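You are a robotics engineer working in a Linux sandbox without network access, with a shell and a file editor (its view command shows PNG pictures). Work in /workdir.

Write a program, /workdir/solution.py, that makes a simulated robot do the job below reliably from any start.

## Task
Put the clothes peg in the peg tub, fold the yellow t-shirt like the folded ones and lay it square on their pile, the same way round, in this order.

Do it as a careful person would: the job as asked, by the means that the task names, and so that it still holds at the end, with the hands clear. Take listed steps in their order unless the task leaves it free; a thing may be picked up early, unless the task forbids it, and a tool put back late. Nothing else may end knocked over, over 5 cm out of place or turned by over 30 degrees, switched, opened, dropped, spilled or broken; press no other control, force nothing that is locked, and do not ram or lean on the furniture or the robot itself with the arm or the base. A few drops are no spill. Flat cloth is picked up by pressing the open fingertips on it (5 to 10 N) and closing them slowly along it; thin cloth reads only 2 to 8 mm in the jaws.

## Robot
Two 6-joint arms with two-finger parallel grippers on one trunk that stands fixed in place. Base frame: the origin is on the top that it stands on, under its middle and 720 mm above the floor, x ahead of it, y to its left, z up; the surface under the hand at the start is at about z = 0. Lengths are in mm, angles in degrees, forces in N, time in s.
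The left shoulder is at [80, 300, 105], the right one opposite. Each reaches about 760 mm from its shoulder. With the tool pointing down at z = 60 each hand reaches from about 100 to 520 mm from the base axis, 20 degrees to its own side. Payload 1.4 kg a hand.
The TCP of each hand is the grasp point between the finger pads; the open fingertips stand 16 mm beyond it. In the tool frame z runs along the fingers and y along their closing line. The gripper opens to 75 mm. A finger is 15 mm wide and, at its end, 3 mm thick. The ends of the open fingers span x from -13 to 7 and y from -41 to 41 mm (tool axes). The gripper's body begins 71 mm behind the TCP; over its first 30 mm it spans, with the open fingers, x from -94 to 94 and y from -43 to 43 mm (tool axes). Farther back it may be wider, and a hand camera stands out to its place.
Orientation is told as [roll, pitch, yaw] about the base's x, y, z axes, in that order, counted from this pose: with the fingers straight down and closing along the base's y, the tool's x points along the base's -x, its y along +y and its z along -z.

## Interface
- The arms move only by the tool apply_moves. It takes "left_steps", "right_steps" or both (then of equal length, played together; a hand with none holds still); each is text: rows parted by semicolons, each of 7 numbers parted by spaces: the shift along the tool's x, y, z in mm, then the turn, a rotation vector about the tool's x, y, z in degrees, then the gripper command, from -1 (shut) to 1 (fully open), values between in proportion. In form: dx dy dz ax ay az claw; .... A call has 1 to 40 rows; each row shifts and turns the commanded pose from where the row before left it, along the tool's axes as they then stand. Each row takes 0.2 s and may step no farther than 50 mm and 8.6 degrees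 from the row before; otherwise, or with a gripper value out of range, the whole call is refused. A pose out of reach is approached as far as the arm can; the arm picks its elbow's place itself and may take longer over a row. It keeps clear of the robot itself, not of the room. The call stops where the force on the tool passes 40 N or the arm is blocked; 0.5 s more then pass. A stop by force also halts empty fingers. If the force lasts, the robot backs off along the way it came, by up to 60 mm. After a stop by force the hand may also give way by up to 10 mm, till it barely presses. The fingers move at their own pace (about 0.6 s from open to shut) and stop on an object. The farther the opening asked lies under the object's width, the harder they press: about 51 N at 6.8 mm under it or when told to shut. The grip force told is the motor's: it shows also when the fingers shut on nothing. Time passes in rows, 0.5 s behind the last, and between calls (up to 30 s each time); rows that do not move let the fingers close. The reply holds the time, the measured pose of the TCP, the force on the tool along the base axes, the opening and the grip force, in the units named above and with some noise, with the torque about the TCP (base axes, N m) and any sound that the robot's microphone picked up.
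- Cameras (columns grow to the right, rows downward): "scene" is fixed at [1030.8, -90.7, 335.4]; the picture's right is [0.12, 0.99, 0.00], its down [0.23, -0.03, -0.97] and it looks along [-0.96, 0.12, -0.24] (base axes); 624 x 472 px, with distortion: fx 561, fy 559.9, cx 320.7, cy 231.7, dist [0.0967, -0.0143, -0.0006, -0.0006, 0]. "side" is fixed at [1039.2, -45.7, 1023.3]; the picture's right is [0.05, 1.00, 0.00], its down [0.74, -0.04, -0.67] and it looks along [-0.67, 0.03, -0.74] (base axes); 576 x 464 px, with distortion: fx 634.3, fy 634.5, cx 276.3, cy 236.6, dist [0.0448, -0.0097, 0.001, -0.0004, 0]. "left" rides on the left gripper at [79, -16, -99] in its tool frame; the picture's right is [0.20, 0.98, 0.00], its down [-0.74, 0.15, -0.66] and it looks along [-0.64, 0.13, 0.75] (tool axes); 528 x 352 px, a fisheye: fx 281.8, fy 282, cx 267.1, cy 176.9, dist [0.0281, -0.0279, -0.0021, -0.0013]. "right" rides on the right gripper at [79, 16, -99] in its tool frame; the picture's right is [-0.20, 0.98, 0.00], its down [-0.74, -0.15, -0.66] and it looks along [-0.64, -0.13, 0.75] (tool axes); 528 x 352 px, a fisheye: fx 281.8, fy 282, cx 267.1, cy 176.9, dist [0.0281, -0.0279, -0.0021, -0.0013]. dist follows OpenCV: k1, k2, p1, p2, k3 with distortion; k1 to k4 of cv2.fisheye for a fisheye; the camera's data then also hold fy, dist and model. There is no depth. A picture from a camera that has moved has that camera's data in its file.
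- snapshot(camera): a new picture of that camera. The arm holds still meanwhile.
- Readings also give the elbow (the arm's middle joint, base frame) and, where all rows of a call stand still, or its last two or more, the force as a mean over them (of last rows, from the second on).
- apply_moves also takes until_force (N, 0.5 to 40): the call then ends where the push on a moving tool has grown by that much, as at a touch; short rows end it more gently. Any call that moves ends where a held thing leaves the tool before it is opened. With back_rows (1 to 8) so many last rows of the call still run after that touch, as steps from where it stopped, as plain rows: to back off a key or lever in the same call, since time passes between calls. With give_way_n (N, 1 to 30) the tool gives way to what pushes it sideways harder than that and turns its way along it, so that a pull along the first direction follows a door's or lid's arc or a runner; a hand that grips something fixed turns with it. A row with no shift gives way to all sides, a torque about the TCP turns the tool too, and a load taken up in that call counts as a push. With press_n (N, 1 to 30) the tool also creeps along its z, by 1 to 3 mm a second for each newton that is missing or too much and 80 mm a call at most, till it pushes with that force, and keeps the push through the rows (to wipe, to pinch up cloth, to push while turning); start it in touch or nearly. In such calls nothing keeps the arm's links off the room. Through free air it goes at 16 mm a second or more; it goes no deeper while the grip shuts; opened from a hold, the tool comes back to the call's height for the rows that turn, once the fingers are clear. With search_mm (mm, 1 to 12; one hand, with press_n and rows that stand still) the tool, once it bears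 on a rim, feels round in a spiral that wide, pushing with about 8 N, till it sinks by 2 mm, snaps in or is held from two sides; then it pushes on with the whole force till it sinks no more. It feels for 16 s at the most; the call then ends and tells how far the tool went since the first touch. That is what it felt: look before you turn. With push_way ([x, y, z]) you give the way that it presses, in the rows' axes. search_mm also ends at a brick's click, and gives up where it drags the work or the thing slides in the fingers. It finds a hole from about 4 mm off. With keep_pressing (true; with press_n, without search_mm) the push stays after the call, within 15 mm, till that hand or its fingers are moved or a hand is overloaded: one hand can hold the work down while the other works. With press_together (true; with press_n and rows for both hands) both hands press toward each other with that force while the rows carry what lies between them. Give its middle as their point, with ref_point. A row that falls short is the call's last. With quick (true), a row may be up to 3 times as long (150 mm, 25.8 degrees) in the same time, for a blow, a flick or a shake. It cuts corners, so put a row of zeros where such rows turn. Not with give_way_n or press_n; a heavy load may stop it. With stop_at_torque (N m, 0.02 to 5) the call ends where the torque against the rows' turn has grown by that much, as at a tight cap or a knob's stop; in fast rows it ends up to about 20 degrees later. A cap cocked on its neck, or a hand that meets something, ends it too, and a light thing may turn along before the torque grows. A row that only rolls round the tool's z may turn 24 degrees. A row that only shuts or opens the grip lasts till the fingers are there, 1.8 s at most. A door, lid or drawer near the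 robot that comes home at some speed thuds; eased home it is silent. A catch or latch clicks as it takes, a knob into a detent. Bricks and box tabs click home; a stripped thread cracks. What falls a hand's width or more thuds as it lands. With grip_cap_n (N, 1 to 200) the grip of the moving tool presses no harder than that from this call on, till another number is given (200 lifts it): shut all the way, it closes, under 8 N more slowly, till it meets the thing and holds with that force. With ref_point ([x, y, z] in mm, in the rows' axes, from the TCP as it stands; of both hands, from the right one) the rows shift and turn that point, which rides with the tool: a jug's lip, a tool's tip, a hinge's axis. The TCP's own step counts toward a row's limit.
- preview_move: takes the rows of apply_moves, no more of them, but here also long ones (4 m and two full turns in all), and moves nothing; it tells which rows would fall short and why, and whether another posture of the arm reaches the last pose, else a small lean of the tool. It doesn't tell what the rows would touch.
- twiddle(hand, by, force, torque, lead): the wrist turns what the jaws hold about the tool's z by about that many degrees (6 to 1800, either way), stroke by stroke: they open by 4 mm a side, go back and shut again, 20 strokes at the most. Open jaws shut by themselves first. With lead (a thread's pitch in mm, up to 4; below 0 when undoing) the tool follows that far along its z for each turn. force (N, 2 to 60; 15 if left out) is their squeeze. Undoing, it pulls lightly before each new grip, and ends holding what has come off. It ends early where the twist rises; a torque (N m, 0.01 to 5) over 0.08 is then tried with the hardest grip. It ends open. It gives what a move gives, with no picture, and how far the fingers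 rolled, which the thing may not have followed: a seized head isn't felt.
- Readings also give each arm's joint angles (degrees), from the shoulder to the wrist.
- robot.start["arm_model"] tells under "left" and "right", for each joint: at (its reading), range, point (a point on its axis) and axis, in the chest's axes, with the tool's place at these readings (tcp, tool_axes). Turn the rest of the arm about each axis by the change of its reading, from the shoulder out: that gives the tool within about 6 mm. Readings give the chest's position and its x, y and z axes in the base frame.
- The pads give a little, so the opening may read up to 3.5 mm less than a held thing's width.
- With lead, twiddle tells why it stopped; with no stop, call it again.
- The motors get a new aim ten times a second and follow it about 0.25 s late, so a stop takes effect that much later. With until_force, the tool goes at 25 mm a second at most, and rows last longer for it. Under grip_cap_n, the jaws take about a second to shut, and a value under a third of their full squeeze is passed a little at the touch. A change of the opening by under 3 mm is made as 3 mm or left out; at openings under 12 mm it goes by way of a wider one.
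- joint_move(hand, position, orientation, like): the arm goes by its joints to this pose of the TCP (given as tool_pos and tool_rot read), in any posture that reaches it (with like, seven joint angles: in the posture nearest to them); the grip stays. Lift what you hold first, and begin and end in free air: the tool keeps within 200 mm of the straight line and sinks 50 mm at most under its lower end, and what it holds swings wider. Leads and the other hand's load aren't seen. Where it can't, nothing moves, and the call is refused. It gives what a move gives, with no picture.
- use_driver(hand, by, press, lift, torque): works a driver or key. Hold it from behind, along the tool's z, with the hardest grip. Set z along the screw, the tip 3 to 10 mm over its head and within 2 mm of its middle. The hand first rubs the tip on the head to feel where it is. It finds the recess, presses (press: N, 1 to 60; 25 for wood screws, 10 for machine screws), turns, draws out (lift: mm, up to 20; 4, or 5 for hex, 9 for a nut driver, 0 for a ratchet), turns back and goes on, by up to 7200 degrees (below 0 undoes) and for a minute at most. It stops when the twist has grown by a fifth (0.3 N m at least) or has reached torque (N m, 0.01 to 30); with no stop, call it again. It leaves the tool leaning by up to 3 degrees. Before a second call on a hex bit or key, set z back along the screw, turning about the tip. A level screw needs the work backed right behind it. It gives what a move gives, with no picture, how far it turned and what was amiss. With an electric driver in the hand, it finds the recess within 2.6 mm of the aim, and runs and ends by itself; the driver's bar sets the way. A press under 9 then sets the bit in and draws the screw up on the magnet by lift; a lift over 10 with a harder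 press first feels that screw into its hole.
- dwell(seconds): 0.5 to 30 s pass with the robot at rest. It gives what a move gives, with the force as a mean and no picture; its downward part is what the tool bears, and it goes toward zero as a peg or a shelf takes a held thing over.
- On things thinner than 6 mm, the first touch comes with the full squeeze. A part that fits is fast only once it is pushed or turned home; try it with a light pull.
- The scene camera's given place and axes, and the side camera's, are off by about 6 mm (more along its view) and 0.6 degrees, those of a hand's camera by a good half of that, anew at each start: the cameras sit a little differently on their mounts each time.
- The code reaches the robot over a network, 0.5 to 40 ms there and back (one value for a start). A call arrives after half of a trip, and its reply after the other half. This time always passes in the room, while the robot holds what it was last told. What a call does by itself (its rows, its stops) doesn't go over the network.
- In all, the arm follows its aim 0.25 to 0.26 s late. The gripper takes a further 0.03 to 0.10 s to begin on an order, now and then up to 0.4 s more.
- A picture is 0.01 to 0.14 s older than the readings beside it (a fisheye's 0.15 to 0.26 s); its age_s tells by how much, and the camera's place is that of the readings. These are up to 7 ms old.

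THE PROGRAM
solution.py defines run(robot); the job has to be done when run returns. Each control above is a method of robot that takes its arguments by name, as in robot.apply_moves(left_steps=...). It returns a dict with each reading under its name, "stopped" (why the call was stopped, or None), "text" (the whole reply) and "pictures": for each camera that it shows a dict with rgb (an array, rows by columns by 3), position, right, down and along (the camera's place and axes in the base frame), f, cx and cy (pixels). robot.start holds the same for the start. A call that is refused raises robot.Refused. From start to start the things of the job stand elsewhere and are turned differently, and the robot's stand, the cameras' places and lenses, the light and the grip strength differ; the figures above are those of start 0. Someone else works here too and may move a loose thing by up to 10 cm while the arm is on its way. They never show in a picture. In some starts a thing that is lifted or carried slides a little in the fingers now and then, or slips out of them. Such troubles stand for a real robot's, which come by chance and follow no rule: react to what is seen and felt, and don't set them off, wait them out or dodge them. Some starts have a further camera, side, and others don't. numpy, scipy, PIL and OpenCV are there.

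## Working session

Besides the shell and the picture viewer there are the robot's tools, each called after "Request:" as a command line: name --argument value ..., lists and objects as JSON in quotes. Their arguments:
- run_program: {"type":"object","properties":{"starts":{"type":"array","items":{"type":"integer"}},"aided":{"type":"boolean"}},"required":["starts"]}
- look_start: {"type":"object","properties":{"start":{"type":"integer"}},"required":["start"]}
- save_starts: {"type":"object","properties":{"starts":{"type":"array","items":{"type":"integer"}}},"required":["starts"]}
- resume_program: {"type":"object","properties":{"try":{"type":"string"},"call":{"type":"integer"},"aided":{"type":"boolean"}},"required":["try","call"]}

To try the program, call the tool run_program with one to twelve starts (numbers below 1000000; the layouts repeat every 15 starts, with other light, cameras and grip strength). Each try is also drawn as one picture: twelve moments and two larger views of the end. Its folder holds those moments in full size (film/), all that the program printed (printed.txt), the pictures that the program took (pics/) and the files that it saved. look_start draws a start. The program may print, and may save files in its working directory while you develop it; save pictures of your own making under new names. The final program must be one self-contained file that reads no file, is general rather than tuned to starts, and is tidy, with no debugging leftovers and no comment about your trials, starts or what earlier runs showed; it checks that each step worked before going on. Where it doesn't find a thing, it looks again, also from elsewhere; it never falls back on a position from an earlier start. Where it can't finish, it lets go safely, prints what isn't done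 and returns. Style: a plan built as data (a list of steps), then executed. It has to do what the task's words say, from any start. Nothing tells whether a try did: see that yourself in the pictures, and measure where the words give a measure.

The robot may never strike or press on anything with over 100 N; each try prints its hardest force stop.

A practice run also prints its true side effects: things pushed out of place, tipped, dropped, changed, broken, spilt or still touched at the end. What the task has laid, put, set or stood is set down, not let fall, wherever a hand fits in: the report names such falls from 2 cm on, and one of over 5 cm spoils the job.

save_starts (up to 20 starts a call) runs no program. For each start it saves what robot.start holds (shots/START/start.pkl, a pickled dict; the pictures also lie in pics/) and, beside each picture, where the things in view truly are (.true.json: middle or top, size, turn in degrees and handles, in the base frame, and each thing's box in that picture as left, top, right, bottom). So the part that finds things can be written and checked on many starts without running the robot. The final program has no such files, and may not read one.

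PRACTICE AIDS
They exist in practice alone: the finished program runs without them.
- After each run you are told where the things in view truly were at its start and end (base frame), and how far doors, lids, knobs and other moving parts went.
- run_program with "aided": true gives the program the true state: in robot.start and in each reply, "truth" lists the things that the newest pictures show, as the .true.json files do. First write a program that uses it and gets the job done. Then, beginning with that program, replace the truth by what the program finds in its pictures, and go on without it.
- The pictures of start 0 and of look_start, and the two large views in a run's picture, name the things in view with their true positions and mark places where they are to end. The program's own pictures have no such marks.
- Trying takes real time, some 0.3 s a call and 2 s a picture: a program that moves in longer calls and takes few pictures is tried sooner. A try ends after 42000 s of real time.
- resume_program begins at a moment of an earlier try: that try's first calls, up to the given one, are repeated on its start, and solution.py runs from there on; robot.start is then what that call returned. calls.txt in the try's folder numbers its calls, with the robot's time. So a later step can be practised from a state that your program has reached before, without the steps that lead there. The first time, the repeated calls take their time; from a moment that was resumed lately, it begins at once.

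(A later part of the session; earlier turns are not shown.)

```bash
cd /workdir; cat dev/src/h_fold.py dev/src/i_pile.py dev/src/j_plan.py
```

```text
# ---------------------------------------------------------------- folding

HALF = 240.0  # the length of the folded shirt
# The shoulders' way over the crease, so low that the sleeves can't swing out:
# the angle, the height as a share of the radius, and the tools' lean, roll and tilt.
ARC = (50, 0.3, 42, 62, 25), (95, 0.36, 42, 95, 15), (130, 0.33, 40, 122, 5), (160, 0.2, 38, 143, 0)


def look_at_shirt(job):
    cloth = job.cloth(z=7)
    follow(job, cloth)
    return cloth, job.shirt


def fold_inward(job, hand, nip, shift):
    """Takes an edge over the crease and a little way along the shirt, and wipes it off the fingers."""
    frame, side = job.shirt, SIDE[hand]
    job.go(**{other(hand): [Way(joints=ASIDE)]}, **FAST)
    heading, tilt = job.nip(**{hand: nip})[hand]
    along, out = frame.local(job.hands.tip(hand))
    radius, mirrored = max(side * out - CREASE, 12), 2 * frame.heading - heading

    def at(angle, z, arch=0.0, beyond=0.0, **more):
        share = angle / 180
        xy = frame.point(along + shift * (1 - unit(angle)[0]) / 2, side * (CREASE + radius * unit(angle)[0]))
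        tool = tool_axes(heading + (mirrored - heading) * share, tilt, side * 22 * share)
        z += arch * radius + 9 * share + dip(tool, 8)
        return Way(at_height(xy + beyond * unit(mirrored - side * 90), z), tool, **more)

    job.go(**{hand: [at(45, 8, 0.55), at(90, 8, 0.8), at(135, 8, 0.55), at(180, 12)]}, holding=[hand], quick=True, speed=160)
    job.go(**{hand: [at(180, 7), at(180, 7, 0, 4, opening=14), at(180, 9, 0, 40), at(180, 70, 0, 56)]}, fine=True, speed=150)


def fold_side(job, hand, cloth):
    """Folds in a sleeve, or else what sticks out farthest on its side."""
    frame, side = job.shirt, SIDE[hand]
    along, out = (frame.local(cloth.rim) * [1, side]).T
    widest = out[along > 270].max(initial=0)
    if widest < HALF_WIDTH:
        edge = cloth.rim[(out - cramped(job, cloth.rim)).argmax()]
        return fold_inward(job, hand, Nip(edge, frame.heading - side * 90, frame.heading, 22, 5), 0)
    short = np.maximum(widest - max(0.37 * (widest - HALF_WIDTH), 6) - out, 0)
    edge = cloth.rim[(np.abs(along - 315) + 8 * short + 20 * cramped(job, cloth.rim)).argmin()]
    inward = frame.heading - side * np.clip(-side * wrap(bearing(cloth.around(edge, 60) - edge) - frame.heading), 60, 125)
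    return fold_inward(job, hand, Nip(edge, inward, inward + side * 90), min(8, LENGTH - 140 - frame.local(edge)[0]))


def fold_sides(job):
    """Folds both sides in, till nothing sticks out beyond the creases."""
    for _ in range(6):
        cloth, frame = look_at_shirt(job)
        along, across = frame.local(cloth.rim).T
        if cloth.face < 0 or along.min() > 90 + job.slack or along.max() < LENGTH - 45:
            raise Trouble("the t-shirt no longer lies at its full length")
        wide = [hand for hand, side in SIDE.items() if (side * across).max() > CREASE + 24]
        if not wide:
            return
        try:
            fold_side(job, wide[0], cloth)
        except Trouble as trouble:
            print(f"A side is folded anew: {trouble}.")
            job.recover()
    raise Trouble("the t-shirt's sides aren't folded in")


def fold_in_half(job):
    """Both hands draw the shirt out by its shoulders, and take them over to the hem."""
    hands, (cloth, frame) = job.hands, look_at_shirt(job)
    foot = frame.local(cloth.crossing(frame.point(HALF, 0), frame.heading + 180))[0] - job.slack
    lower = np.interp(foot, [5, 45], [HALF - 4, HALF - 22])  # from the hem to the crease, less where the hem is turned up

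    def shoulder(side):
        along = min(LENGTH - 30, table_end(job, frame, side * CREASE) - 25)
        edge = cloth.crossing(frame.point(along, 0), frame.heading + side * 90)
        return Nip(edge, frame.heading - side * 122, frame.heading - side * 32, 36, 9)

    job.nip(**{hand: shoulder(side) for hand, side in SIDE.items()})
    tips = np.array([frame.local(hands.tip(hand)) for hand in HANDS])
    held_at, half = tips[:, 0].mean(), max(np.ptp(tips[:, 1]) / 2 + 6, 72)
    within_reach = [along for along in np.r_[held_at:700:2.0]
                    if all(hands.arms[hand].radius(frame.point(along, side * half)) < 610 for hand, side in SIDE.items())]
    drawn = min(275 - frame.point(lower / 2, 0)[0], max(within_reach, default=held_at) - held_at)
    crease, radius = lower + drawn, held_at - lower

    def pair(angle, z, lean, roll, tilt=0.0, wider=0.0, beyond=0.0):
        left = 1 - angle / 180
        along = crease + radius * unit(angle)[0] + 6 * (1 - left) - beyond
        return tuple(way(frame.point(along + (tip[0] - held_at) * unit(angle)[0], tips[:, 1].mean() * left + side * (half + wider)),
                         z, frame.heading, tilt, -side * lean, side * roll) for tip, side in zip(tips, (1, -1)))

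    arc = [pair(angle, 18 + share * radius, *turned) for angle, share, *turned in ARC]
    job.go_both([pair(0, 30, 15, 32, 18, beyond=drawn - 15), pair(8, 40, 22, 34, 32)], holding=HANDS, speed=150)
    job.go_both([*arc, pair(180, 24, 36, 152)], holding=HANDS, quick=True, speed=170)
    job.go_both([(Way(opening=22),) * 2, pair(180, 32, 34, 150, 0, 22), pair(180, 75, 30, 140, 0, 40),
                 pair(180, 150, 15, 110, 10, 60, -40)], quick=True, speed=200)
    job.pack, job.under = replace(frame, middle=frame.point(crease - HALF / 2, 0)), lower - max(foot, 0)


# ---------------------------------------------------------------- sliding the pile

SPIN = 87.0  # the mean distance of the pile's weight from its middle
BODY = np.array([[-94, 43, -71], [-94, -43, -71], [-94, 43, -101], [-94, -43, -101], [95, 0, -110]])  # of the gripper
MOTOR = 46.0  # the radius of the wrist's outer motor, and how far out from the tool's axis its middle lies


@dataclass(frozen=True)
class Pusher:
    """A side of the fingers to push with."""
    twist: float  # the tool's heading, counted from the push's
    slope: float  # the tilt at which that side stands upright
    least: float  # the least tilt at which the gripper clears three folded shirts
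    opening: float
    half: float  # from the middle of the fingertips to that side


BROAD = Pusher(180, 14, -24, OPEN, 10), Pusher(0, 34, 0, OPEN, 10)
NARROW = Pusher(90, 14, -24, 0, 3),


def to_walls(job, points):
    """How far points lie from the walls behind the table and on its left."""
    return (job.table.local(points) * [1, -1] + job.table.size / 2).min(-1)


def pushing(job, place, toward, offset, pusher, back=0.0):
    """The fingers behind the pile, their side as upright as the arm and the walls allow."""
    arm, heading, depth = job.hands.arms["left"], place.heading + toward, place.size[toward // 90 % 2] / 2 - 5
    tilts = np.r_[pusher.slope + 4:pusher.least + 0.8 * max(place.top - 62, 0) - 1:-2.0]
    tools = np.array([swung(tool_axes(heading + pusher.twist), heading, tilt) for tilt in tilts])
    behind = depth + pusher.half + back + place.top * np.tan(np.radians(np.maximum(pusher.slope - tilts, 0)))
    tips = np.c_[place.middle + offset * unit(heading + 90) - behind[:, None] * unit(heading), np.zeros(len(tilts))]
    tcps = tips - tools @ TIP
    motors = (tcps - tools @ (arm.hand + [0, 0, 35]))[:, :2] + MOTOR * unit(arm.azimuth(tips[0]))
    room = np.min([to_walls(job, motors) - MOTOR, to_walls(job, tips), *(to_walls(job, tcps + tools @ point) for point in BODY)], 0)
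    fits = (arm.inverse(tcps, tools)[1] > MARGIN + 1) & (room > 10)
    return Way(tips[fits.argmax()], tools[fits.argmax()], pusher.opening) if fits.any() else None


def push_ways(job, places, toward, offset, pushers):
    """The waypoints that push the pile through some places, if the arm gets to all of them."""
    for pusher in pushers:
        ways = [pushing(job, place, toward, offset, pusher, back) for place, back in
                ((places[0], 27), *product(places[1:], [0]), (places[-1], 24))]
        if all(ways):
            return ways
    return None


def misfit(goal, middle, heading):
    """How far a place of the pile lies from a goal; a turn counts by what it does to the pile's rim."""
    return np.hypot(np.linalg.norm(middle - goal.middle, axis=-1), 1.6 * (heading - goal.heading))


def plan_push(job, goal):
    """The steady push that brings the pile nearest to a goal: its waypoints, and where it leaves the pile."""
    pile, column, share = job.pile, job.hands.arms["left"].base, np.linspace(0, 1, 9)[:, None]
    faces = [toward for toward in (0, 90, 180, 270) if any(push_ways(job, [pile], toward, offset, BROAD) for offset in (0, -35, 35))]
    toward, slant, turned, length = (a.ravel() for a in np.meshgrid(faces, np.r_[-8:9:4.0], np.r_[-40:41:4.0], np.r_[15:440:15.0]))
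    offsets = -SPIN ** 2 * np.radians(turned) / length - pile.size[toward // 90 % 2] / 2 * np.tan(np.radians(slant))
    headings = pile.heading + share * turned
    middles = pile.middle + (share * length * np.sinc(share * turned / 360) * unit(toward + slant + (pile.heading + headings) / 2)).transpose(1, 2, 0)
    beyond = [np.abs(((column - middles) * unit(headings.T + 90 * axis).T).sum(-1)) - pile.size[axis] / 2 for axis in (0, 1)]
    clear = np.hypot(*np.maximum(beyond, 0)).min(0) > min(72, pile.outside(column) - 2)
    order = np.argsort(misfit(goal, middles[-1], headings[-1]) ** 2 + (slant / 1.5) ** 2 + (offsets / 4) ** 2)
    for index in order[(clear & (np.abs(offsets) < 46) & (job.table.outside(middles[-1]) < -110))[order]][:500]:
        places = [replace(pile, middle=middle, heading=heading) for middle, heading in zip(middles[:, index], headings[:, index])]
        ways = push_ways(job, places, toward[index], offsets[index], BROAD)
        if ways:
            return ways, places[-1]
    raise Trouble("the left hand can't get behind the pile")


def top_of_pile(job):
    job.go(right=[Way(joints=ASIDE)], **FAST)
    picture = job.view("left", at_height(job.pile.middle, job.pile.top), 380, opening=0)
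    return Cloth([picture], job.table, job.pack, job.pile.top, job.pile.middle)


def see_pile(job):
    """Brings the pile's place up to date by the rim and the print of its top shirt."""
    pile, top = job.pile, top_of_pile(job)
    seen = top.rectangle(pile.heading)
    if top.badge is None or norm(seen.middle - pile.middle) > 230 or np.abs(seen.size - pile.size).max() > 70:
        raise Trouble("the pile of folded t-shirts isn't to be seen")
    job.pile = replace(pile, middle=top.badge - job.badge @ seen.axes, heading=seen.heading)
    if norm(job.pile.middle - pile.middle) > 80:
        see_pile(job)


def push_pile(job, ways, place, gap=3.0):
    """One push with the fingertips just over the table, and a look at where it has left the pile."""
    first, clear = ways[0], ways[-1]

    def above(way, z, xy=None):
        return replace(way, tip=at_height(way.tip if xy is None else xy, z))

    job.go(left=[above(first, 190, job.pile.middle), above(first, 115)], right=[Way(joints=ASIDE), Way()], **FAST)
    job.go(left=[above(first, 65)])
    job.go(left=[above(first, 14), replace(above(first, -1), press=9, rows=2)], fine=True, touching=True, speed=130)
    felt = job.hands.tip("left")[2]
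    if felt > 11:
        raise Trouble("something is in the way of the left hand")
    *through, last = (above(way, gap + felt * share) for way, share in zip(ways, np.linspace(1, 0.4, len(ways))))
    job.pile = replace(place, middle=(job.pile.middle + place.middle) / 2)
    job.go(left=[*through, Way(rows=2), last], fine=True, touching=True, speed=110)
    job.pile = place
    job.go(left=[above(clear, 125), above(clear, 190, (clear.tip[:2] + place.middle) / 2)], **BRISK)
    see_pile(job)


def slide_pile(job, goal, within):
    """Pushes the pile till it stands `within` so many mm of a goal, or no push brings it much nearer."""
    gap = 3.0
    for _ in range(6):
        off = misfit(goal, job.pile.middle, job.pile.heading)
        if off < within:
            return
        ways, place = plan_push(job, goal)
        if misfit(goal, place.middle, place.heading) > off - 10:
            break
        try:
            push_pile(job, ways, place, gap)
        except Trouble as trouble:
            print(f"The pile is pushed anew: {trouble}.")
            gap += 3
            job.recover()
            see_pile(job)
    if misfit(goal, job.pile.middle, job.pile.heading) > 2 * within:
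        raise Trouble("the pile doesn't stand where it should")


def make_way(job):
    """Slides the pile toward the wall, where it would leave the fingers too little room at the spread shirt's sleeve."""
    job.pack = None
    if job.pile.outside(BED.point(*SLEEVE.T)).min() < 40:
        look_at_pile(job, job.pile)
        job.pile_home = job.pile_home or job.pile
        goal = np.array([315, 480 - max(195 - to_walls(job, np.array([315, 480])), 0)])
        slide_pile(job, replace(job.pile, middle=goal, heading=0.0), 18)


def bring_pile(job):
    """Slides the pile off the wall, past the arm's column and up beside the folded shirt, where both hands reach it."""
    see_pile(job)
    job.pile_home = job.pile_home or job.pile
    goal = replace(job.pile, middle=np.array([305, max(job.pack.middle[1] + 275, 240)]), heading=-15.0)
    if job.pile.middle[1] > goal.middle[1] + 80 and not push_ways(job, [job.pile], 270, 0, BROAD):
        places = [replace(job.pile, middle=job.pile.point(0, across)) for across in np.r_[0:-101:-25]]
        ways = push_ways(job, places, 270, 0, NARROW)
        if ways:
            push_pile(job, ways, places[-1])
    y = job.pile.middle[1]
    if y > 400 and job.pile.point(0, 300 - y)[0] < 230:
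        push_pile(job, *plan_push(job, replace(job.pile, middle=np.array([315, y - 30]), heading=-5.0)))
    slide_pile(job, goal, 40)


def put_pile_back(job):
    if job.pile_home:
        see_pile(job)
        slide_pile(job, job.pile_home, 22)


# ---------------------------------------------------------------- on to the pile

PACK_HEIGHT = 18.0
ALL_LAYERS = 5.0  # mm between the jaws that tell of both halves of the folded shirt


def find_pack(job):
    """The folded shirt's silhouette and its rectangle, as seen from right above."""
    job.go(right=[Way(joints=ASIDE)], **FAST)
    picture = job.view("left", at_height(job.pack.middle, 0), 430, opening=0)
    cloth = Cloth([picture], job.table, job.pile, PACK_HEIGHT)
    job.pack = cloth.rectangle(job.pack.heading)
    return cloth, job.pack


def check_pack(job):
    """The folded shirt has to be of the pile's size, with nothing sticking out and the print in its place."""
    cloth, pack = find_pack(job)
    if not (215 < pack.size[0] < 262 and 192 < pack.size[1] < 236):
        raise Trouble("the folded t-shirt isn't of the size of those on the pile")
    if pack.outside(cloth.rim).max() > 15:
        raise Trouble("something sticks out of the folded t-shirt")
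    if cloth.badge is None or np.any(np.abs(pack.local(cloth.badge) - [25, -5]) > 22):
        raise Trouble("the folded t-shirt's front doesn't lie square on top")


def lay_on_pile(job, depth=54):
    """Both hands take all layers at the collar's end, hang the fold over the pile's far edge and draw the shirt on."""
    hands, pile, (cloth, pack) = job.hands, job.pile, find_pack(job)
    if hands.arms["right"].radius(pile.point(130, -60)) > 670:
        raise Trouble("the right hand doesn't reach the pile")
    job.go(left=[Way(joints=LOOK)], **FAST)
    job.print_at = BADGE if cloth.badge is None else pack.local(cloth.badge)
    held = pack.point(pack.size[0] / 2 - np.clip(job.under - 35, 150, pack.size[0] - 50), 0)
    job.nip(10.0, **{hand: Nip(cloth.crossing(held, pack.heading + side * 90), pack.heading - side * 90, pack.heading,
                               depth, thick=6, swing=12) for hand, side in SIDE.items()})
    tips = np.array([pack.local(hands.tip(hand)) for hand in HANDS])
    length = pack.size[0] / 2 - tips[:, 0].mean()  # from the hands to the fold

    def pair(frame, ahead, up, wider=-1.0, **more):
        """Both hands over the table or the pile, `ahead` of where they hold the shirt that lies flat there."""
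        raised = min(up / length, 1)
        return tuple(way(frame.point(tip[0] + ahead, tip[1] + side * wider), frame.top + up, frame.heading,
                         25 * raised, -side * (20 - 12 * raised ** 2), **more) for tip, side in zip(tips, (1, -1)))

    def release(frame):
        job.go_both([pair(frame, 0, 19, 2)], fine=True, speed=120)
        job.go_both([pair(frame, 0, 22, depth / 2 - 4, opening=depth - 6, rows=3), pair(frame, 0, 28, depth - 4),
                     pair(frame, 0, 105, depth)], fine=True, speed=130)

    if min(map(hands.opening, HANDS)) < ALL_LAYERS:
        release(pack)
        raise Trouble("the hands didn't catch all layers of the folded t-shirt")
    for pairs in ([pair(pack, 5, 55), pair(pack, 0.2 * length, 0.75 * length), pair(pack, 0.7 * length, pile.top + length + 40)],
                  [pair(pile, length + 15, length + 40), pair(pile, length + 15, length + 40, rows=2)],
                  [pair(pile, length + 20, length - 12), pair(pile, 85, 55), pair(pile, 14, 52, 1)]):
        job.go_both(pairs, speed=135)
        if min(map(hands.opening, HANDS)) < ALL_LAYERS - 0.5:
            raise Trouble("the folded t-shirt has come undone")
    release(pile)


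def pat_smooth(job):
    """The open fingers press down the sides of the shirt on the pile."""
    pile = job.pile

    def pat(along, up):
        spots = {hand: pile.point(along, side * 88) for hand, side in SIDE.items()}
        return tuple(Way(at_height(xy, pile.top + up), swung(tool_axes(handy(job, hand, xy, pile.heading + 90, 180)),
                                                            pile.heading - SIDE[hand] * 90, 18), 60) for hand, xy in spots.items())

    for along in -5, 70:
        job.go_both([pat(along, 100), pat(along, 70)], **BRISK)
        job.go_both([pat(along, 10)], fine=True, touching=True, speed=130)
        job.go_both([pat(along, 100)])


def check_pile(job):
    """The shirt has to lie within the pile's edges, square, and with its print where it was before the lay."""
    pile = job.pile = replace(job.pile, top=job.pile_top + PACK_HEIGHT)
    top = top_of_pile(job)
    if top.badge is None or np.any(np.abs(pile.local(top.badge) - job.print_at) > 18):
        raise Trouble("the t-shirt doesn't lie in the middle of the pile")
    job.badge = pile.local(top.badge)
    if pile.outside(top.rim).max() > 35:
        raise Trouble("the t-shirt hangs over the pile's edge")


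def take_off_pile(job):
    """Lifts a shirt that lies on or against the pile straight up, so as not to drag the others along, and lays it on the table."""
    hands, job.badge = job.hands, BADGE
    pile = job.pile = replace(job.pile, top=job.pile_top)
    pictures, nip = job.overlook(), Nip(pile.point(20, 25), pile.heading - 90, pile.heading, 54, 3, pile.top + 4)
    if any(patch.sum() * CELL ** 2 > 25000 for patch in silhouettes(pictures, job.table, pile, 3.0)[0]):
        cloth = Cloth(pictures, job.table, pile)
        if pile.outside(cloth.rim).min() > 30:
            return
        nip = corner_nip(job, "left", cloth, cloth.outermost(-90))
    job.go(right=[Way(joints=ASIDE)], **FAST)
    job.nip(left=nip)
    over, goal = hands.tip("left")[:2], np.array([min(330, front(job) - 150), -40])
    path = (over, 200), (over, 350), (over, 520), (goal, 520), (goal + [-30, -50], 250), (goal + [-60, -110], 40)
    job.go(left=[hands.aloft("left", xy, z, hands.heading("left")) for xy, z in path], holding=["left"], **BRISK)
    job.let_go(["left"], opening=45)


# ---------------------------------------------------------------- the plan

def clear_hands(job):
    job.go(**{hand: [Way(joints=LOOK, opening=OPEN)] for hand in HANDS}, **FAST)


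@dataclass
class Step:
    """A step raises Trouble where it finds that it hasn't worked; the plan then goes back and tries again."""
    aim: str
    action: object
    tries: int = 3
    back_to: object = None  # the action to go on with after a failure, if not the step's own
    remedy: object = None  # what has to be done before that
    needed: bool = True  # whether the steps after it depend on it


PLAN = [
    Step("find the table", look_round),
    Step("find the pile", find_the_pile, back_to=look_round),
    Step("put the clothes peg in the peg tub", put_peg_in_tub, tries=6),
    Step("set the peg tub aside", make_room, back_to=put_peg_in_tub, needed=False),
    Step("slide the pile out of the way", make_way, tries=2, needed=False),
    Step("spread the t-shirt out", spread_shirt),
    Step("fold the t-shirt's sides in", fold_sides, tries=8, back_to=make_way),
    Step("fold the t-shirt in half", fold_in_half, tries=6, back_to=fold_sides),
    Step("get the t-shirt folded like those on the pile", check_pack, tries=8, back_to=make_way, needed=False),
    Step("bring the pile within reach of both hands", bring_pile, needed=False),
    Step("lay the t-shirt on the pile", lay_on_pile, tries=6, back_to=check_pack, remedy=take_off_pile),
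    Step("pat the t-shirt smooth", pat_smooth, tries=1, needed=False),
    Step("get the t-shirt square on the pile", check_pile, tries=4, back_to=make_way, remedy=take_off_pile),
]
TIDY_UP = [
    Step("put the pile back", put_pile_back, needed=False),
    Step("put the peg tub back", put_tub_back, tries=4, needed=False),
    Step("take the hands clear", clear_hands),
]


def attempt(job, action):
    """Tells whether an action worked; where it didn't, the hands let go safely."""
    for work in action, Robot.recover:
        try:
            work(job)
            return work is action
        except (Trouble, job.hands.robot.Refused) as trouble:
            print(f"Trouble: {trouble}.")
    return False


def execute(job, plan):
    """Works through a plan; gives the aims that it didn't reach."""
    actions, failures, undone, index = [step.action for step in plan], [0] * len(plan), {}, 0
    while index < len(plan):
        step = plan[index]
        undone.pop(index, None)
        if attempt(job, step.action):
            index += 1
            continue
        failures[index] += 1
        if failures[index] < step.tries:
            if step.remedy:
                attempt(job, step.remedy)
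            index = actions.index(step.back_to or step.action)
        elif step.needed:
            undone.update({later: plan[later].aim for later in range(index, len(plan))})
            break
        else:
            undone[index] = step.aim
            index += 1
    return list(undone.values())


def run(robot):
    job = Robot(robot)
    undone = execute(job, PLAN) + execute(job, TIDY_UP)
    print("Not done: " + "; ".join(undone) + "." if undone else "The job is done.")
```

```bash
cd /workdir; cat dev/src/e_shirt.py; cat dev/x2.py; cat dev/x1.py; cat dev/mk.py; cat dev/sub.py
```

```text
# ---------------------------------------------------------------- seeing the shirt

LENGTH, HALF_WIDTH = 483.0, 174.0
BADGE = np.array([22.0, -6.0])  # where the round print lies on a folded shirt
# Where a sleeve is taken hold of: along the shirt from its hem, and out from its middle line.
SLEEVE = np.array([[250, 180], [290, 215], [330, 228], [370, 228]], float)
# The top edge: out from the middle line, and how far it there lies under the collar's tips.
NECK = np.array([[0, 24, 40, 54, 66, 120], [10, 8, 4, 0, 9, 32]])


def silhouettes(pictures, table, pile, z):
    """The large yellow patches on the table beside the pile, and where the pictures show no yellow."""
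    shown, bare = coloured(pictures, YELLOW, z, beside=pile)
    near = np.abs(table.local(GRID)[..., 1]) < table.size[1] / 2
    return patches(cv2.morphologyEx(np.uint8(shown & near), cv2.MORPH_OPEN, disc(3)), 8000), bare


def find_badge(cloth, blue):
    """The middle of the round print on a shirt's front, if it shows."""
    prints = patches(cv2.morphologyEx(np.uint8(cloth & blue), cv2.MORPH_CLOSE, disc(6)), 1200)
    return GRID[prints[0]].mean(0) if prints else None


class Cloth:
    """The shirt's silhouette on the table."""

    def __init__(self, pictures, table, pile, z=3.0, near=None):
        found, bare = silhouettes(pictures, table, pile, z)
        if not found:
            raise Trouble("the t-shirt isn't to be seen")
        self.mask = found[0] if near is None else min(found, key=lambda patch: norm(GRID[patch].mean(0) - near))
        self.badge = find_badge(self.mask, bare)
        self.face = 1 if self.badge is None else -1  # 1 where the back is up
        self.depth = ndimage.gaussian_filter(
            CELL * (ndimage.distance_transform_edt(self.mask) - ndimage.distance_transform_edt(~self.mask)), 1.0)
        cells = max(cv2.findContours(np.uint8(self.mask), cv2.RETR_EXTERNAL, cv2.CHAIN_APPROX_NONE)[0], key=len)[:, 0, ::-1]
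        self.rim = cells * CELL + CORNER

    def around(self, xy, radius):
        """The middle of the cloth within a radius."""
        points = GRID[self.mask]
        return points[np.linalg.norm(points - xy, axis=1) < radius].mean(0)

    def filling(self, xy, radius):
        """The share of a disc that the cloth covers."""
        return (np.linalg.norm(GRID[self.mask] - xy, axis=1) < radius).sum() * CELL ** 2 / (np.pi * radius ** 2)

    def outermost(self, toward, slack=12.0):
        """The corner, or the middle of the edge, that lies farthest toward a bearing."""
        reach = self.rim @ unit(toward)
        near = np.linalg.norm(self.rim - self.rim[reach.argmax()], axis=1) < 110
        chosen = self.rim[near & (reach > reach.max() - slack)]
        return chosen[np.abs((chosen - chosen.mean(0)) @ unit(toward + 90)).argmin()]

    def tips(self):
        """The points where the silhouette sticks out."""
        filling = sample(ndimage.gaussian_filter(np.float32(self.mask), 22 / CELL), self.rim)
        return self.rim[(filling == ndimage.minimum_filter1d(filling, 31, mode="wrap")) & (filling < 0.4)]

    def crossing(self, start, toward, reach=400):
        """Where a line from a point on the cloth leaves it."""
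        line = start + np.r_[0:reach:1.0][:, None] * unit(toward)
        return line[np.argmax(np.r_[sample(self.depth, line)[:-1] < 0, True])]

    def rectangle(self, heading):
        """The rectangle that most of the rim follows."""
        rough = Box.round(self.rim).facing(heading)
        fit = optimize.least_squares(lambda p: Box(p[:2], p[2], p[3:]).outside(self.rim),
                                     np.r_[rough.middle, rough.heading, rough.size], loss="soft_l1", f_scale=4).x
        return Box(fit[:2], fit[2], fit[3:])

    def hem(self):
        """A straight edge as long as the hem, with square corners: a frame at its middle, headed into the cloth."""
        found = []
        for first, second in permutations(self.tips(), 2):
            width = norm(second - first)
            hem = Box((first + second) / 2, wrap(bearing(second - first) - 90), np.array([0, width]))
            edge = np.r_[hem.point(0, np.linspace(-0.5, 0.5, 12) * width), hem.point(np.r_[20:90:15], width / 2),
                         hem.point(np.r_[20:90:15], -width / 2)]
            off = np.abs(sample(self.depth, edge)).mean()
            if 280 < width < 385 and off < 14 and sample(self.depth, hem.point(50, 0)) > 25 and unit(hem.heading)[0] < -0.9:
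                found.append((off, hem))
        return min(found, key=lambda item: item[0])[1] if found else None

    def collar(self, frame):
        """Turns a frame at the hem toward the neck; gives it, how far off the collar is, and the neck's misfit."""
        found = [(frame, 0.0, np.inf)]
        for heading in frame.heading + np.r_[-12:12.1:0.25]:
            turned = replace(frame, heading=heading)
            along, across = turned.local(self.rim).T
            near = (along > 300) & (np.abs(across) < 85)
            if near.sum() > 60:
                tops = along[near] + np.interp(np.abs(across[near]), *NECK)
                slope = np.clip(np.polyfit(across[near], tops, 1)[0], -0.08, 0.08)
                found.append((turned, tops.mean(), np.std(tops - slope * across[near])))
        return min(found, key=lambda item: item[2])
SNAP=()
def print(*a): say('P:',*[str(x)[:130] for x in a])
def slabs(): return ' '.join(f"{I(THINGS[k]['centre'][:2])}{THINGS[k]['yaw']-90:.0f}" for k in sorted(THINGS) if k.startswith('folded'))
_pp=push_pile
def push_pile(job,w,p,*g):
    a=job.pile; say('PUSH',I(a.middle),round(a.heading),'->',I(p.middle),round(p.heading)); _pp(job,w,p,*g)
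_sp=see_pile
def see_pile(job):
    try: return _sp(job)
    finally: p=job.pile; say('SEEN',I(p.middle),round(p.heading),'true',slabs())
_fp=find_pack
def find_pack(job):
    c,p=_fp(job); o=p.outside(c.rim); t=THINGS['yellow t-shirt']
    if sys._getframe(1).f_code.co_name!='lay_on_pile':
        say('pack',I(p.middle),round(p.heading),I(p.size),'out',I([o.min(),o.max()]),'badge',c.badge is not None and I(p.local(c.badge)),'under',round(job.under),'own',I(p.local(np.array(t['own_corners']))),'top',t['top_z'])
    return c,p
def peek(job): find_pack(job)
_tp=top_of_pile
def top_of_pile(job):
    c=_tp(job); p=job.pile; o=p.local(c.rim); r=c.rectangle(p.heading)
    info=('rim',I(o.min(0)),I(o.max(0)),'out',round(p.outside(c.rim).max()),'rect',I(p.local(r.middle)),round(r.heading-p.heading),I(r.size),'badge',c.badge is not None and I(p.local(c.badge)))
    if sys._getframe(1).f_code.co_name=='check_pile':
        s=THINGS['folded yellow t-shirt2']; f=Box(np.array(s['centre'][:2]),s['yaw']-90,np.array([244,215.])); t=THINGS['yellow t-shirt']
        say('ONPILE',*info,'was',I(job.print_at),'|true',I(f.local(np.array(t['corners']))),'neck',I(f.local(np.array(t['neck']))),'top',t['top_z'],'slab',I(job.pile.local(f.middle)),round(f.heading-job.pile.heading))
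    else: say('TOP',*info)
    return c
def checked(job): attempt(job,check_pile)
_snap=snap
def snap(hands):
    hands.robot.snapshot(camera='scene'); s=THINGS['folded yellow t-shirt2']; f=Box(np.array(s['centre'][:2]),s['yaw']-90,np.array([244,215.])); t=THINGS['yellow t-shirt']; c=np.array(t['corners']+[t['neck']])
    say('   in pile',I(np.c_[f.local(c),c[:,2]]),'tips',I([f.local(hands.tip(h)) for h in HANDS]))
def scene(job):
    job.hands.robot.snapshot(camera='scene'); t=THINGS['yellow t-shirt']; s=THINGS['folded yellow t-shirt2']; f=Box(np.array(s['centre'][:2]),s['yaw']-90,np.array([244,215.]))
    say('scene',I(f.local(np.array(t['corners']))),'neck',I(f.local(np.array(t['neck']))),'top',t['top_z'],slabs(),'home',I(job.pile_home.middle),round(job.pile_home.heading))
def fix(job): job.pile_top=job.pile.top
BUDGET=6600
def late():
    if time.time()-T0>BUDGET: raise SystemError('enough')
_nl=next_lay
def next_lay(job,c,laid,k):
    h=c.hem(); say('fit',laid,'face',c.face,'hem',h and (I(h.middle),round(h.heading),round(h.size[1]))); late()
    save_state(job,'lay')
    return _nl(job,c,laid,k)
_fo=follow
def follow(job,c):
    f,l,m=c.collar(job.shirt); ok=_fo(job,c); o=job.shirt.local(c.rim); say(f'neck {f.heading:.1f}deg {l:.0f} sd{m:.1f}',int(ok),'w',I([o[:,1].min(),o[:,1].max()]),'foot',round(o[:,0].min())); return ok
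_st=stretch
def stretch(job,*a):
    s=_st(job,*a); say('span',round(s)); return s
_at=attempt
def attempt(job,action):
    say('==',action.__name__); ok=_at(job,action); save_state(job,action.__name__)
    if action.__name__=='check_pile': job.hands.robot.snapshot(camera='scene'); job.view('right',at_height(job.pile.middle,job.pile.top),110,(60,-300),opening=0)
    return ok
def whole(job):
    try: say(execute(job,PLAN))
    except SystemError: say('ENOUGH')
    say(execute(job,TIDY_UP))
    if job.pile_home: top_of_pile(job); scene(job)
# usage: mk.py exp.py[,more.py] "step1 step2 ..." [run_dir_name step_name]
import sys,glob,base64,zlib
src=''.join(open(f).read() for f in sorted(glob.glob('/workdir/dev/src/*.py')))
src+=open('/workdir/dev/dbg.py').read()+open('/workdir/dev/harness.py').read()
for f in sys.argv[1].split(','): src+=open('/workdir/dev/'+f).read()
if len(sys.argv)>3:
    f=sorted(glob.glob(f'/workdir/runs/{sys.argv[3]}/state_*_{sys.argv[4]}.pkl'))[int(sys.argv[5]) if len(sys.argv)>5 else -1]
    src+=f"\nRESUME={base64.b64encode(zlib.compress(open(f,'rb').read())).decode()!r}\n"
    print('resume',sys.argv[3],'call',int(f.split('state_')[1].split('_')[0]))
src+=f"\ndef run(robot): play(robot,[{','.join(sys.argv[2].split())}])\n"
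open('/workdir/solution.py','w').write(src)
compile(src,'s','exec')
def sub(f,a,b):
    f='/workdir/dev/src/'+f; s=open(f).read(); assert s.count(a)==1,(f,s.count(a),a); open(f,'w').write(s.replace(a,b))
def cut(f,start,end,b):
    f='/workdir/dev/src/'+f; s=open(f).read(); i=s.index(start); j=s.index(end,i+1) if end else len(s); open(f,'w').write(s[:i]+b+s[j:])
```

```bash
cd /workdir; cat dev/src/b_hands.py; ls runs | tail -20; cat dev/sum2.py
```

```text
@dataclass
class Way:
    """A waypoint: where the fingertips and the tool's axes truly are to be, or else joint readings."""
    tip: object = None
    tool: object = None
    opening: float = None
    joints: object = None
    press: float = 0.0  # N, downward
    rows: int = 1


def way(xy, z, heading, tilt=0.0, lean=0.0, roll=0.0, **more):
    return Way(at_height(xy, z), tool_axes(heading, tilt, lean, roll), **more)


def width(opening):
    """The opening to command: a narrow one shuts the jaws."""
    return min(opening, OPEN) if opening >= SHUT else 0.0


def split_rows(rows, parts):
    """The same motion, with each row cut into so many equal parts."""
    return np.array([np.r_[Rotation.from_rotvec(-row[3:] * k / n, degrees=True).apply(row[:3]), row[3:]] / n
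                     for row, n in zip(rows, parts) for k in range(n)])


class Hands:
    """Moves both hands through waypoints and takes pictures with their cameras."""

    def __init__(self, robot):
        self.robot = robot
        self.reading = dict(robot.start)
        chest = np.array(robot.start["chest position"])
        self.arms = {h: Arm(robot.start["arm_model"][h], chest) for h in HANDS}
        self.command = {h: self.read(h) for h in HANDS}
        self.settled = {h: 1 for h in HANDS}
        self.mounts = {h: self.mount(h, Picture(robot.start["pictures"][h])) for h in HANDS}
        self.lag = {h: np.zeros(6) for h in HANDS}
        self.aperture = {h: OPEN for h in HANDS}

    def read(self, hand):
        angles = Rotation.from_euler("xyz", self.reading[hand + "_tool_rot"], degrees=True)
        return np.array(self.reading[hand + "_tool_pos"], float), angles.as_matrix() @ DOWN

    def mount(self, hand, picture):
        """The camera's place and axes in the tool frame."""
        tcp, tool = self.read(hand)
        return (picture.position - tcp) @ tool, picture.axes @ tool

    def joints(self, hand):
        return np.array(self.reading[hand + "_joint angles"])[self.arms[hand].used]

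    def pose(self, hand):
        return self.arms[hand].true_pose(*self.read(hand))

    def tip(self, hand):
        tcp, tool = self.pose(hand)
        return tcp + tool @ TIP

    def heading(self, hand):
        """The heading of the closing line, counted from the arm's azimuth so as not to wrap."""
        tcp, tool = self.pose(hand)
        azimuth = self.arms[hand].azimuth(tcp)
        return azimuth + wrap(bearing(tool[:, 1]) - 90 - azimuth)

    def opening(self, hand):
        return self.reading[hand + "_opening"]

    def shifted(self, hand, shift, **more):
        """A waypoint beside the hand's present place."""
        return Way(self.tip(hand) + shift, self.pose(hand)[1], **more)

    def aloft(self, hand, xy, z, heading, **more):
        """A waypoint with the fingers swung outward as far as suits the height."""
        swing = np.interp(z, [40, 220, 400, 480, 600], [0, 28, 62, 80, 95])
        return Way(at_height(xy, z), swung(tool_axes(heading), self.arms[hand].azimuth(xy), swing), **more)

    def target(self, hand, way, fine):
        """The pose to command for a waypoint."""
        arm = self.arms[hand]
        if way.joints is not None:
            return arm.forward(way.joints)[:2]
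        tip, tool = way.tip, way.tool
        tcp, leaned = arm.within_reach(tip - tool @ TIP, tool)
        tcp, tool = arm.read_pose(tcp + (tool - leaned) @ TIP, leaned)
        extra = self.lag[hand] * fine
        if way.press:
            joints = arm.inverse(tcp, tool)[0]
            give = arm.yielding(joints, tip, [0, 0, -way.press])
            extra = extra + np.r_[give[:3] + np.cross(give[3:], tcp - tip), give[3:]]
        return arm.within_reach(tcp + extra[:3], Rotation.from_rotvec(extra[3:]).as_matrix() @ tool)

    def stretch(self, hand, start, end, way, count):
        """The rows that lead from one pose to the next."""
        arm = self.arms[hand]
        first, last = arm.inverse(*start)[0], arm.inverse(*end)[0]
        poses = [arm.blend(start, end, share) if way.joints is None else arm.forward(first + (last - first) * share)
                 for share in np.arange(1, count) / count]
        poses = [start, *poses, end]
        return np.array([np.r_[a[1].T @ (b[0] - a[0]), np.degrees(rotation_vector(a[1].T @ b[1]))]
                         for a, b in zip(poses, poses[1:])])

    def move(self, ways, speed=230.0, rest=0, fine=False, touching=False, **options):
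        """Plays the waypoints of one or both hands together; tells whether they got through.

        With `fine` the hands also make up for the lag that their last free move left."""
        for _ in range(4):
            rows, marks = self.rows(ways, speed, fine, options.get("quick"))
            for hand in ways:
                rows[hand] += [[0.0] * 6 + [self.aperture[hand]]] * rest
            ended = self.play(rows, options)
            for hand in ways:
                self.take_stock(hand, ended is None, fine or touching, touching)
            if ended is None:
                return True
            done = int(np.searchsorted(marks, ended, "right"))
            if self.reading["stopped"] or done == len(marks):
                return not self.reading["stopped"]
            ways = {hand: listed[done:] for hand, listed in ways.items()}
        return False

    def rows(self, ways, speed, fine, quick):
        """Each hand's rows for the waypoints, and the number of the row that ends each waypoint."""
        limits = (148.0, 25.5) if quick else (49.5, 8.5)
        rows, counts = {h: [] for h in ways}, []
        for together in zip(*ways.values()):
            ends, count = {}, max(way.rows for way in together)
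            for hand, way in zip(ways, together):
                ends[hand] = self.command[hand]
                self.arms[hand].opening = width(max(self.aperture[hand], way.opening or 0))
                if way.tip is not None or way.joints is not None:
                    ends[hand] = self.target(hand, way, fine)
                count = max(count, int(np.ceil(norm(ends[hand][0] - self.command[hand][0]) / (speed * 0.2))))
            for _ in range(3):
                steps = {h: self.stretch(h, self.command[h], ends[h], way, count) for h, way in zip(ways, together)}
                excess = np.max([np.linalg.norm(s.reshape(-1, 2, 3), axis=2) / limits for s in steps.values()], (0, 2))
                if excess.max() <= 1:
                    break
                count = max(count + 1, int(np.ceil(excess.sum())))
            steps = {h: split_rows(s, np.maximum(np.int32(np.ceil(excess)), 1)) for h, s in steps.items()}
            count = max(map(len, steps.values()))
            counts.append(count)
            for hand, way in zip(ways, together):
                before = self.aperture[hand]
                self.aperture[hand] = before if way.opening is None else way.opening
                openings = np.linspace(before, self.aperture[hand], count + 1)[1:]
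                rows[hand] += np.c_[steps[hand], openings if way.rows > 1 else [openings[-1]] * count].tolist()
                self.command[hand], self.arms[hand].opening = ends[hand], OPEN
        return rows, np.cumsum(counts)

    def play(self, rows, options):
        """Sends the rows; gives the number of the row that ended them early, if one did."""
        for first in range(0, max(map(len, rows.values())), 40):
            steps = {hand + "_steps": "; ".join(
                " ".join(f"{v:.3f}" for v in [*row[:6], 2 * width(row[6]) / OPEN - 1])
                for row in listed[first:first + 40]) for hand, listed in rows.items()}
            self.reading = self.robot.apply_moves(**steps, **options)
            short = re.search(r"out of reach.*?rows? (\d+)", self.reading["text"])
            if short or self.reading["stopped"]:
                return first + (int(short[1]) if short else 0)
        return None

    def take_stock(self, hand, through, biased, touching):
        """Keeps track of the commanded pose, which the robot doesn't tell, and of the hand's lag behind it."""
        tcp, tool = self.read(hand)
        if not through:
            self.command[hand], self.settled[hand], self.lag[hand] = (tcp, tool), 1, np.zeros(6)
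            return
        command_tcp, command_tool = self.command[hand]
        lag = np.r_[command_tcp - tcp, rotation_vector(command_tool @ tool.T)]
        if not biased:
            self.settled[hand] += 1
            drift = lag / self.settled[hand]
            self.command[hand] = command_tcp - drift[:3], Rotation.from_rotvec(-drift[3:]).as_matrix() @ command_tool
            lag = lag - drift
        if not touching:
            self.lag[hand] = lag

    def vantage(self, hand, spot, height, table, offset, opening):
        """Joint readings that put the camera over a spot, with the spot clear of the fingers in its picture."""
        arm, (position, axes) = self.arms[hand], self.mounts[hand]
        eye = at_height(spot[:2] + np.asarray(offset), spot[2] + height)
        gaze = (spot - eye) / norm(spot - eye)
        aim = [0, -0.3, 1] if opening > 50 else [-0.55, -0.25, 1]
        tool = Rotation.align_vectors([gaze], [aim @ axes])[0]
        tools = (Rotation.from_rotvec(np.radians(np.r_[0:360:6])[:, None] * gaze) * tool).as_matrix()
        tcps = eye - tools @ position
        joints, margin = arm.inverse(tcps, tools)
        wrists = tcps - tools @ arm.hand
        to_wall = np.min([table.size[1] / 2 - table.local(points)[:, 1] for points in (tcps, wrists)], 0)
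        cost = np.abs(joints - self.joints(hand)).max(1) + 50 * np.maximum(MARGIN + 5 - margin, 0) + 5 * np.maximum(150 - to_wall, 0)
        best = cost.argmin()
        return arm.inverse(*arm.within_reach(tcps[best], tools[best]))[0]

    def picture(self, hand):
        """A picture of a hand's camera, with the camera where it truly is."""
        picture = Picture(self.robot.snapshot(camera=hand)["pictures"][hand])
        picture.joints, picture.hand = self.joints(hand), hand
        picture.correct(self.arms[hand].error(picture.joints, picture.position, camera=True))
        picture.free = clear_of_fingers(picture, *self.pose(hand), self.opening(hand))
        return picture


def clear_of_fingers(picture, tcp, tool, opening):
    """The pixels that the camera's own gripper doesn't hide."""
    finger = np.array([[8, 0, 16], [-13, 0, 16], [8, 4, 16], [-13, 4, 16], [9, 22, -66], [-30, -4, -58], [-30, 22, -66]])
    parts = [(finger + [0, opening / 2, 0]) * [1, side, 1] for side in (1, -1)]
    hidden = np.zeros(picture.rgb.shape[:2], np.uint8)
    for part in parts:
        pixels = picture.project(tcp + part @ tool.T)
        cv2.fillConvexPoly(hidden, cv2.convexHull(np.int32(pixels[pixels[:, 0] > -50])), 1)
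    height, width = hidden.shape
    hidden[int(0.83 * height):, int(0.15 * width):int(0.85 * width)] = 1
    return cv2.dilate(hidden, cv2.getStructuringElement(cv2.MORPH_ELLIPSE, (17, 17))) == 0
062_start166
063_start174
064_start174
065_start174
066_start174
067_start174
068_start174
069_start174
070_start180
070_start181
070_start182
070_start183
070_start184
070_start185
070_start187
070_start190
070_start191
070_start192
070_start193
070_start194
# sum2.py RUN [starts] : one short story per try
import sys,re,glob
run=sys.argv[1]
for d in sorted(glob.glob(f'/workdir/runs/{run}_start*')):
    s=d.split('start')[1]
    if len(sys.argv)>2 and s not in sys.argv[2:]: continue
    out=[]; k=-1
    for l in open(d+'/log.txt'):
        l=l.rstrip(); m=re.match(r'\[(\d+) (\d+)s (\d+)\+\S+ (\w+)',l)
        if m:
            t=m[2]
            if m[4]=='overlook': k+=1
            if 'stopped' in l: out.append('!'+m[4][:8]+('-slip' if 'left the tool' in l else '-force'))
            elif 'out of reach' in l: out.append('!'+m[4][:8]+'-reach')
        elif l.startswith('fit'):
            w=l.split(); out.append(f"{k}:{w[1][0].upper() if w[1]!='None' else '-'}{'f' if w[3]=='-1' else ''}{'h' if w[5]!='None' else ''}")
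        elif l.startswith('span'): out.append('s'+l[5:])
        elif l.startswith('neck'):
            w=l.split()
            if out and not out[-1].startswith(('#fold','n')): out.append(f"n({w[1][:-3]},{w[2]},{w[3][2:]})")
        elif l.startswith('== '):
            n=l[3:]
            if n in('fold_sides','take_off_pile'): out.append('#'+n[:4])
        elif l.startswith('pack'): out.append(f'\n     {k}:'+re.sub(r'^pack \S+ \S+ ','pack ',l))
        elif l.startswith('ONPILE'): out.append('\n     '+re.sub(r' \[\[.*\]\]','',l)+'\n    ')
        elif l.startswith('P:'):
            if 'forced' not in l: out.append('<'+re.sub(r'^P: [^:]*: ','',l)[:42]+'>')
        elif l.startswith('scene'): out.append(l[:75])
        elif l.startswith(('FAILED','ENOUGH')): out.append(l[:200])
    print(s,f'L{int(s)%15}',' '.join(out),t)
```

```bash
cd /workdir; grep -h ONPILE runs/070_start*/log.txt | cut -c1-260; grep -h '^pack' runs/070_start*/log.txt | cut -c1-150; grep -h -E 'PUSH|SEEN|P:' runs/070_start187/log.txt | cut -c1-150
```

```text
ONPILE rim [-123,-117] [124,120] out 12 rect [4,5] 4 [230,227] badge [21,11] was [26,4] |true [[-90,118],[-81,-109],[117,-94],[106,115]] neck [-102,9] top 99.0 slab [-3,-4] 2
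ONPILE rim [-124,-117] [110,113] out 9 rect [-2,-1] 0 [219,220] badge [20,-4] was [28,0] |true [[-100,-105],[99,-109],[110,105],[-104,107]] neck [-109,10] top 98.0 slab [-2,-2] 1
ONPILE rim [-120,-113] [117,109] out 8 rect [2,-5] 2 [222,210] badge [19,-14] was [25,-6] |true [[-112,-88],[105,-110],[111,105],[-107,84]] neck [-109,-10] top 101.0 slab [0,-3] 1
ONPILE rim [-128,-106] [119,127] out 20 rect [0,11] 0 [231,221] badge [15,11] was [22,4] |true [[-102,-92],[108,-99],[108,116],[-92,124]] neck [-115,8] top 97.0 slab [0,-2] 1
ONPILE rim [-130,-116] [118,129] out 26 rect [-1,9] 2 [228,229] badge [17,11] was [25,2] |true [[-94,-101],[117,-100],[94,129],[-121,81]] neck [-115,8] top 96.0 slab [-3,0] 2
ONPILE rim [-123,-106] [116,117] out 14 rect [0,6] 0 [222,215] badge [21,9] was [22,6] |true [[-104,-79],[104,-101],[109,114],[-111,101]] neck [-111,10] top 98.0 slab [1,3] 1
ONPILE rim [-120,-105] [123,130] out 21 rect [5,13] 1 [227,227] badge [24,21] was [27,8] |true [[-87,-84],[117,-97],[102,127],[-98,115]] neck [-106,14] top 99.0 slab [0,0] 2
ONPILE rim [-122,-123] [118,122] out 11 rect [3,1] 2 [224,232] badge [14,6] was [15,6] |true [[-102,109],[-81,-112],[112,-99],[108,112]] neck [-107,3] top 97.0 slab [-2,-2] 1
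ONPILE rim [-129,-117] [125,123] out 18 rect [2,-1] 5 [230,224] badge [12,-6] was [15,-7] |true [[-94,-102],[124,-99],[94,123],[-94,97]] neck [-111,-10] top 98.0 slab [-4,-1] 2
ONPILE rim [-128,-110] [120,119] out 14 rect [0,3] 3 [232,218] badge [11,12] was [16,12] |true [[-102,-95],[116,-95],[103,116],[-112,103]] neck [-116,9] top 97.0 slab [-2,-1] 2
pack [276,-9] -6 [229,215] out [-16,6] badge [26,4] under 230 own [[-81,-68],[-88,53],[-17,-10],[-16,-22]] top 45.0
pack [278,-22] -3 [218,216] out [-10,12] badge [28,0] under 227 own [[-103,-87],[-86,61],[-7,-29],[4,39]] top 42.0
pack [274,-4] -2 [226,214] out [-17,8] badge [25,-6] under 233 own [[-96,-64],[-66,41],[42,18],[4,2]] top 40.0
pack [273,-11] -4 [227,220] out [-12,11] badge [22,4] under 219 own [[-86,-48],[-71,25],[19,25],[-18,-12]] top 43.0
pack [254,-35] -13 [224,222] out [-17,11] badge [25,2] under 208 own [[-76,-36],[-78,44],[57,50],[-32,-71]] top 47.0
pack [261,-18] -7 [226,220] out [-17,12] badge [22,5] under 212 own [[-72,-57],[-74,73],[34,20],[-16,-41]] top 39.0
pack [271,6] 3 [236,220] out [-20,24] badge [-23,-5] under 236 own [[-45,-43],[-21,61],[-19,4],[51,-84]] top 43.0
pack [252,-33] -9 [225,232] out [-22,10] badge [27,8] under 209 own [[-89,-73],[-82,61],[-4,-11],[-4,-63]] top 42.0
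pack [255,-23] -6 [218,230] out [-21,15] badge [15,6] under 167 own [[-56,-45],[-68,65],[-32,-28],[40,-85]] top 47.0
pack [230,-30] -15 [229,227] out [-19,13] badge [15,-7] under 172 own [[-70,-88],[-80,64],[39,54],[-8,-53]] top 50.0
pack [276,-24] -5 [224,216] out [-15,12] badge [16,13] under 217 own [[-94,-86],[-71,51],[22,16],[-23,-17]] top 41.0
PUSH [285,337] -23 -> [307,393] -3
SEEN [299,389] -8 true [300,394]-8 [294,387]-6 [299,387]-7
SEEN [300,388] -8 true [300,394]-8 [294,387]-6 [299,387]-7
P: Trouble: the pile doesn't stand where it should.
SEEN [299,388] -8 true [300,394]-8 [294,387]-6 [299,387]-7
P: Trouble: the pile doesn't stand where it should.
SEEN [299,388] -8 true [300,394]-8 [294,387]-6 [299,387]-7
P: Trouble: the pile doesn't stand where it should.
```

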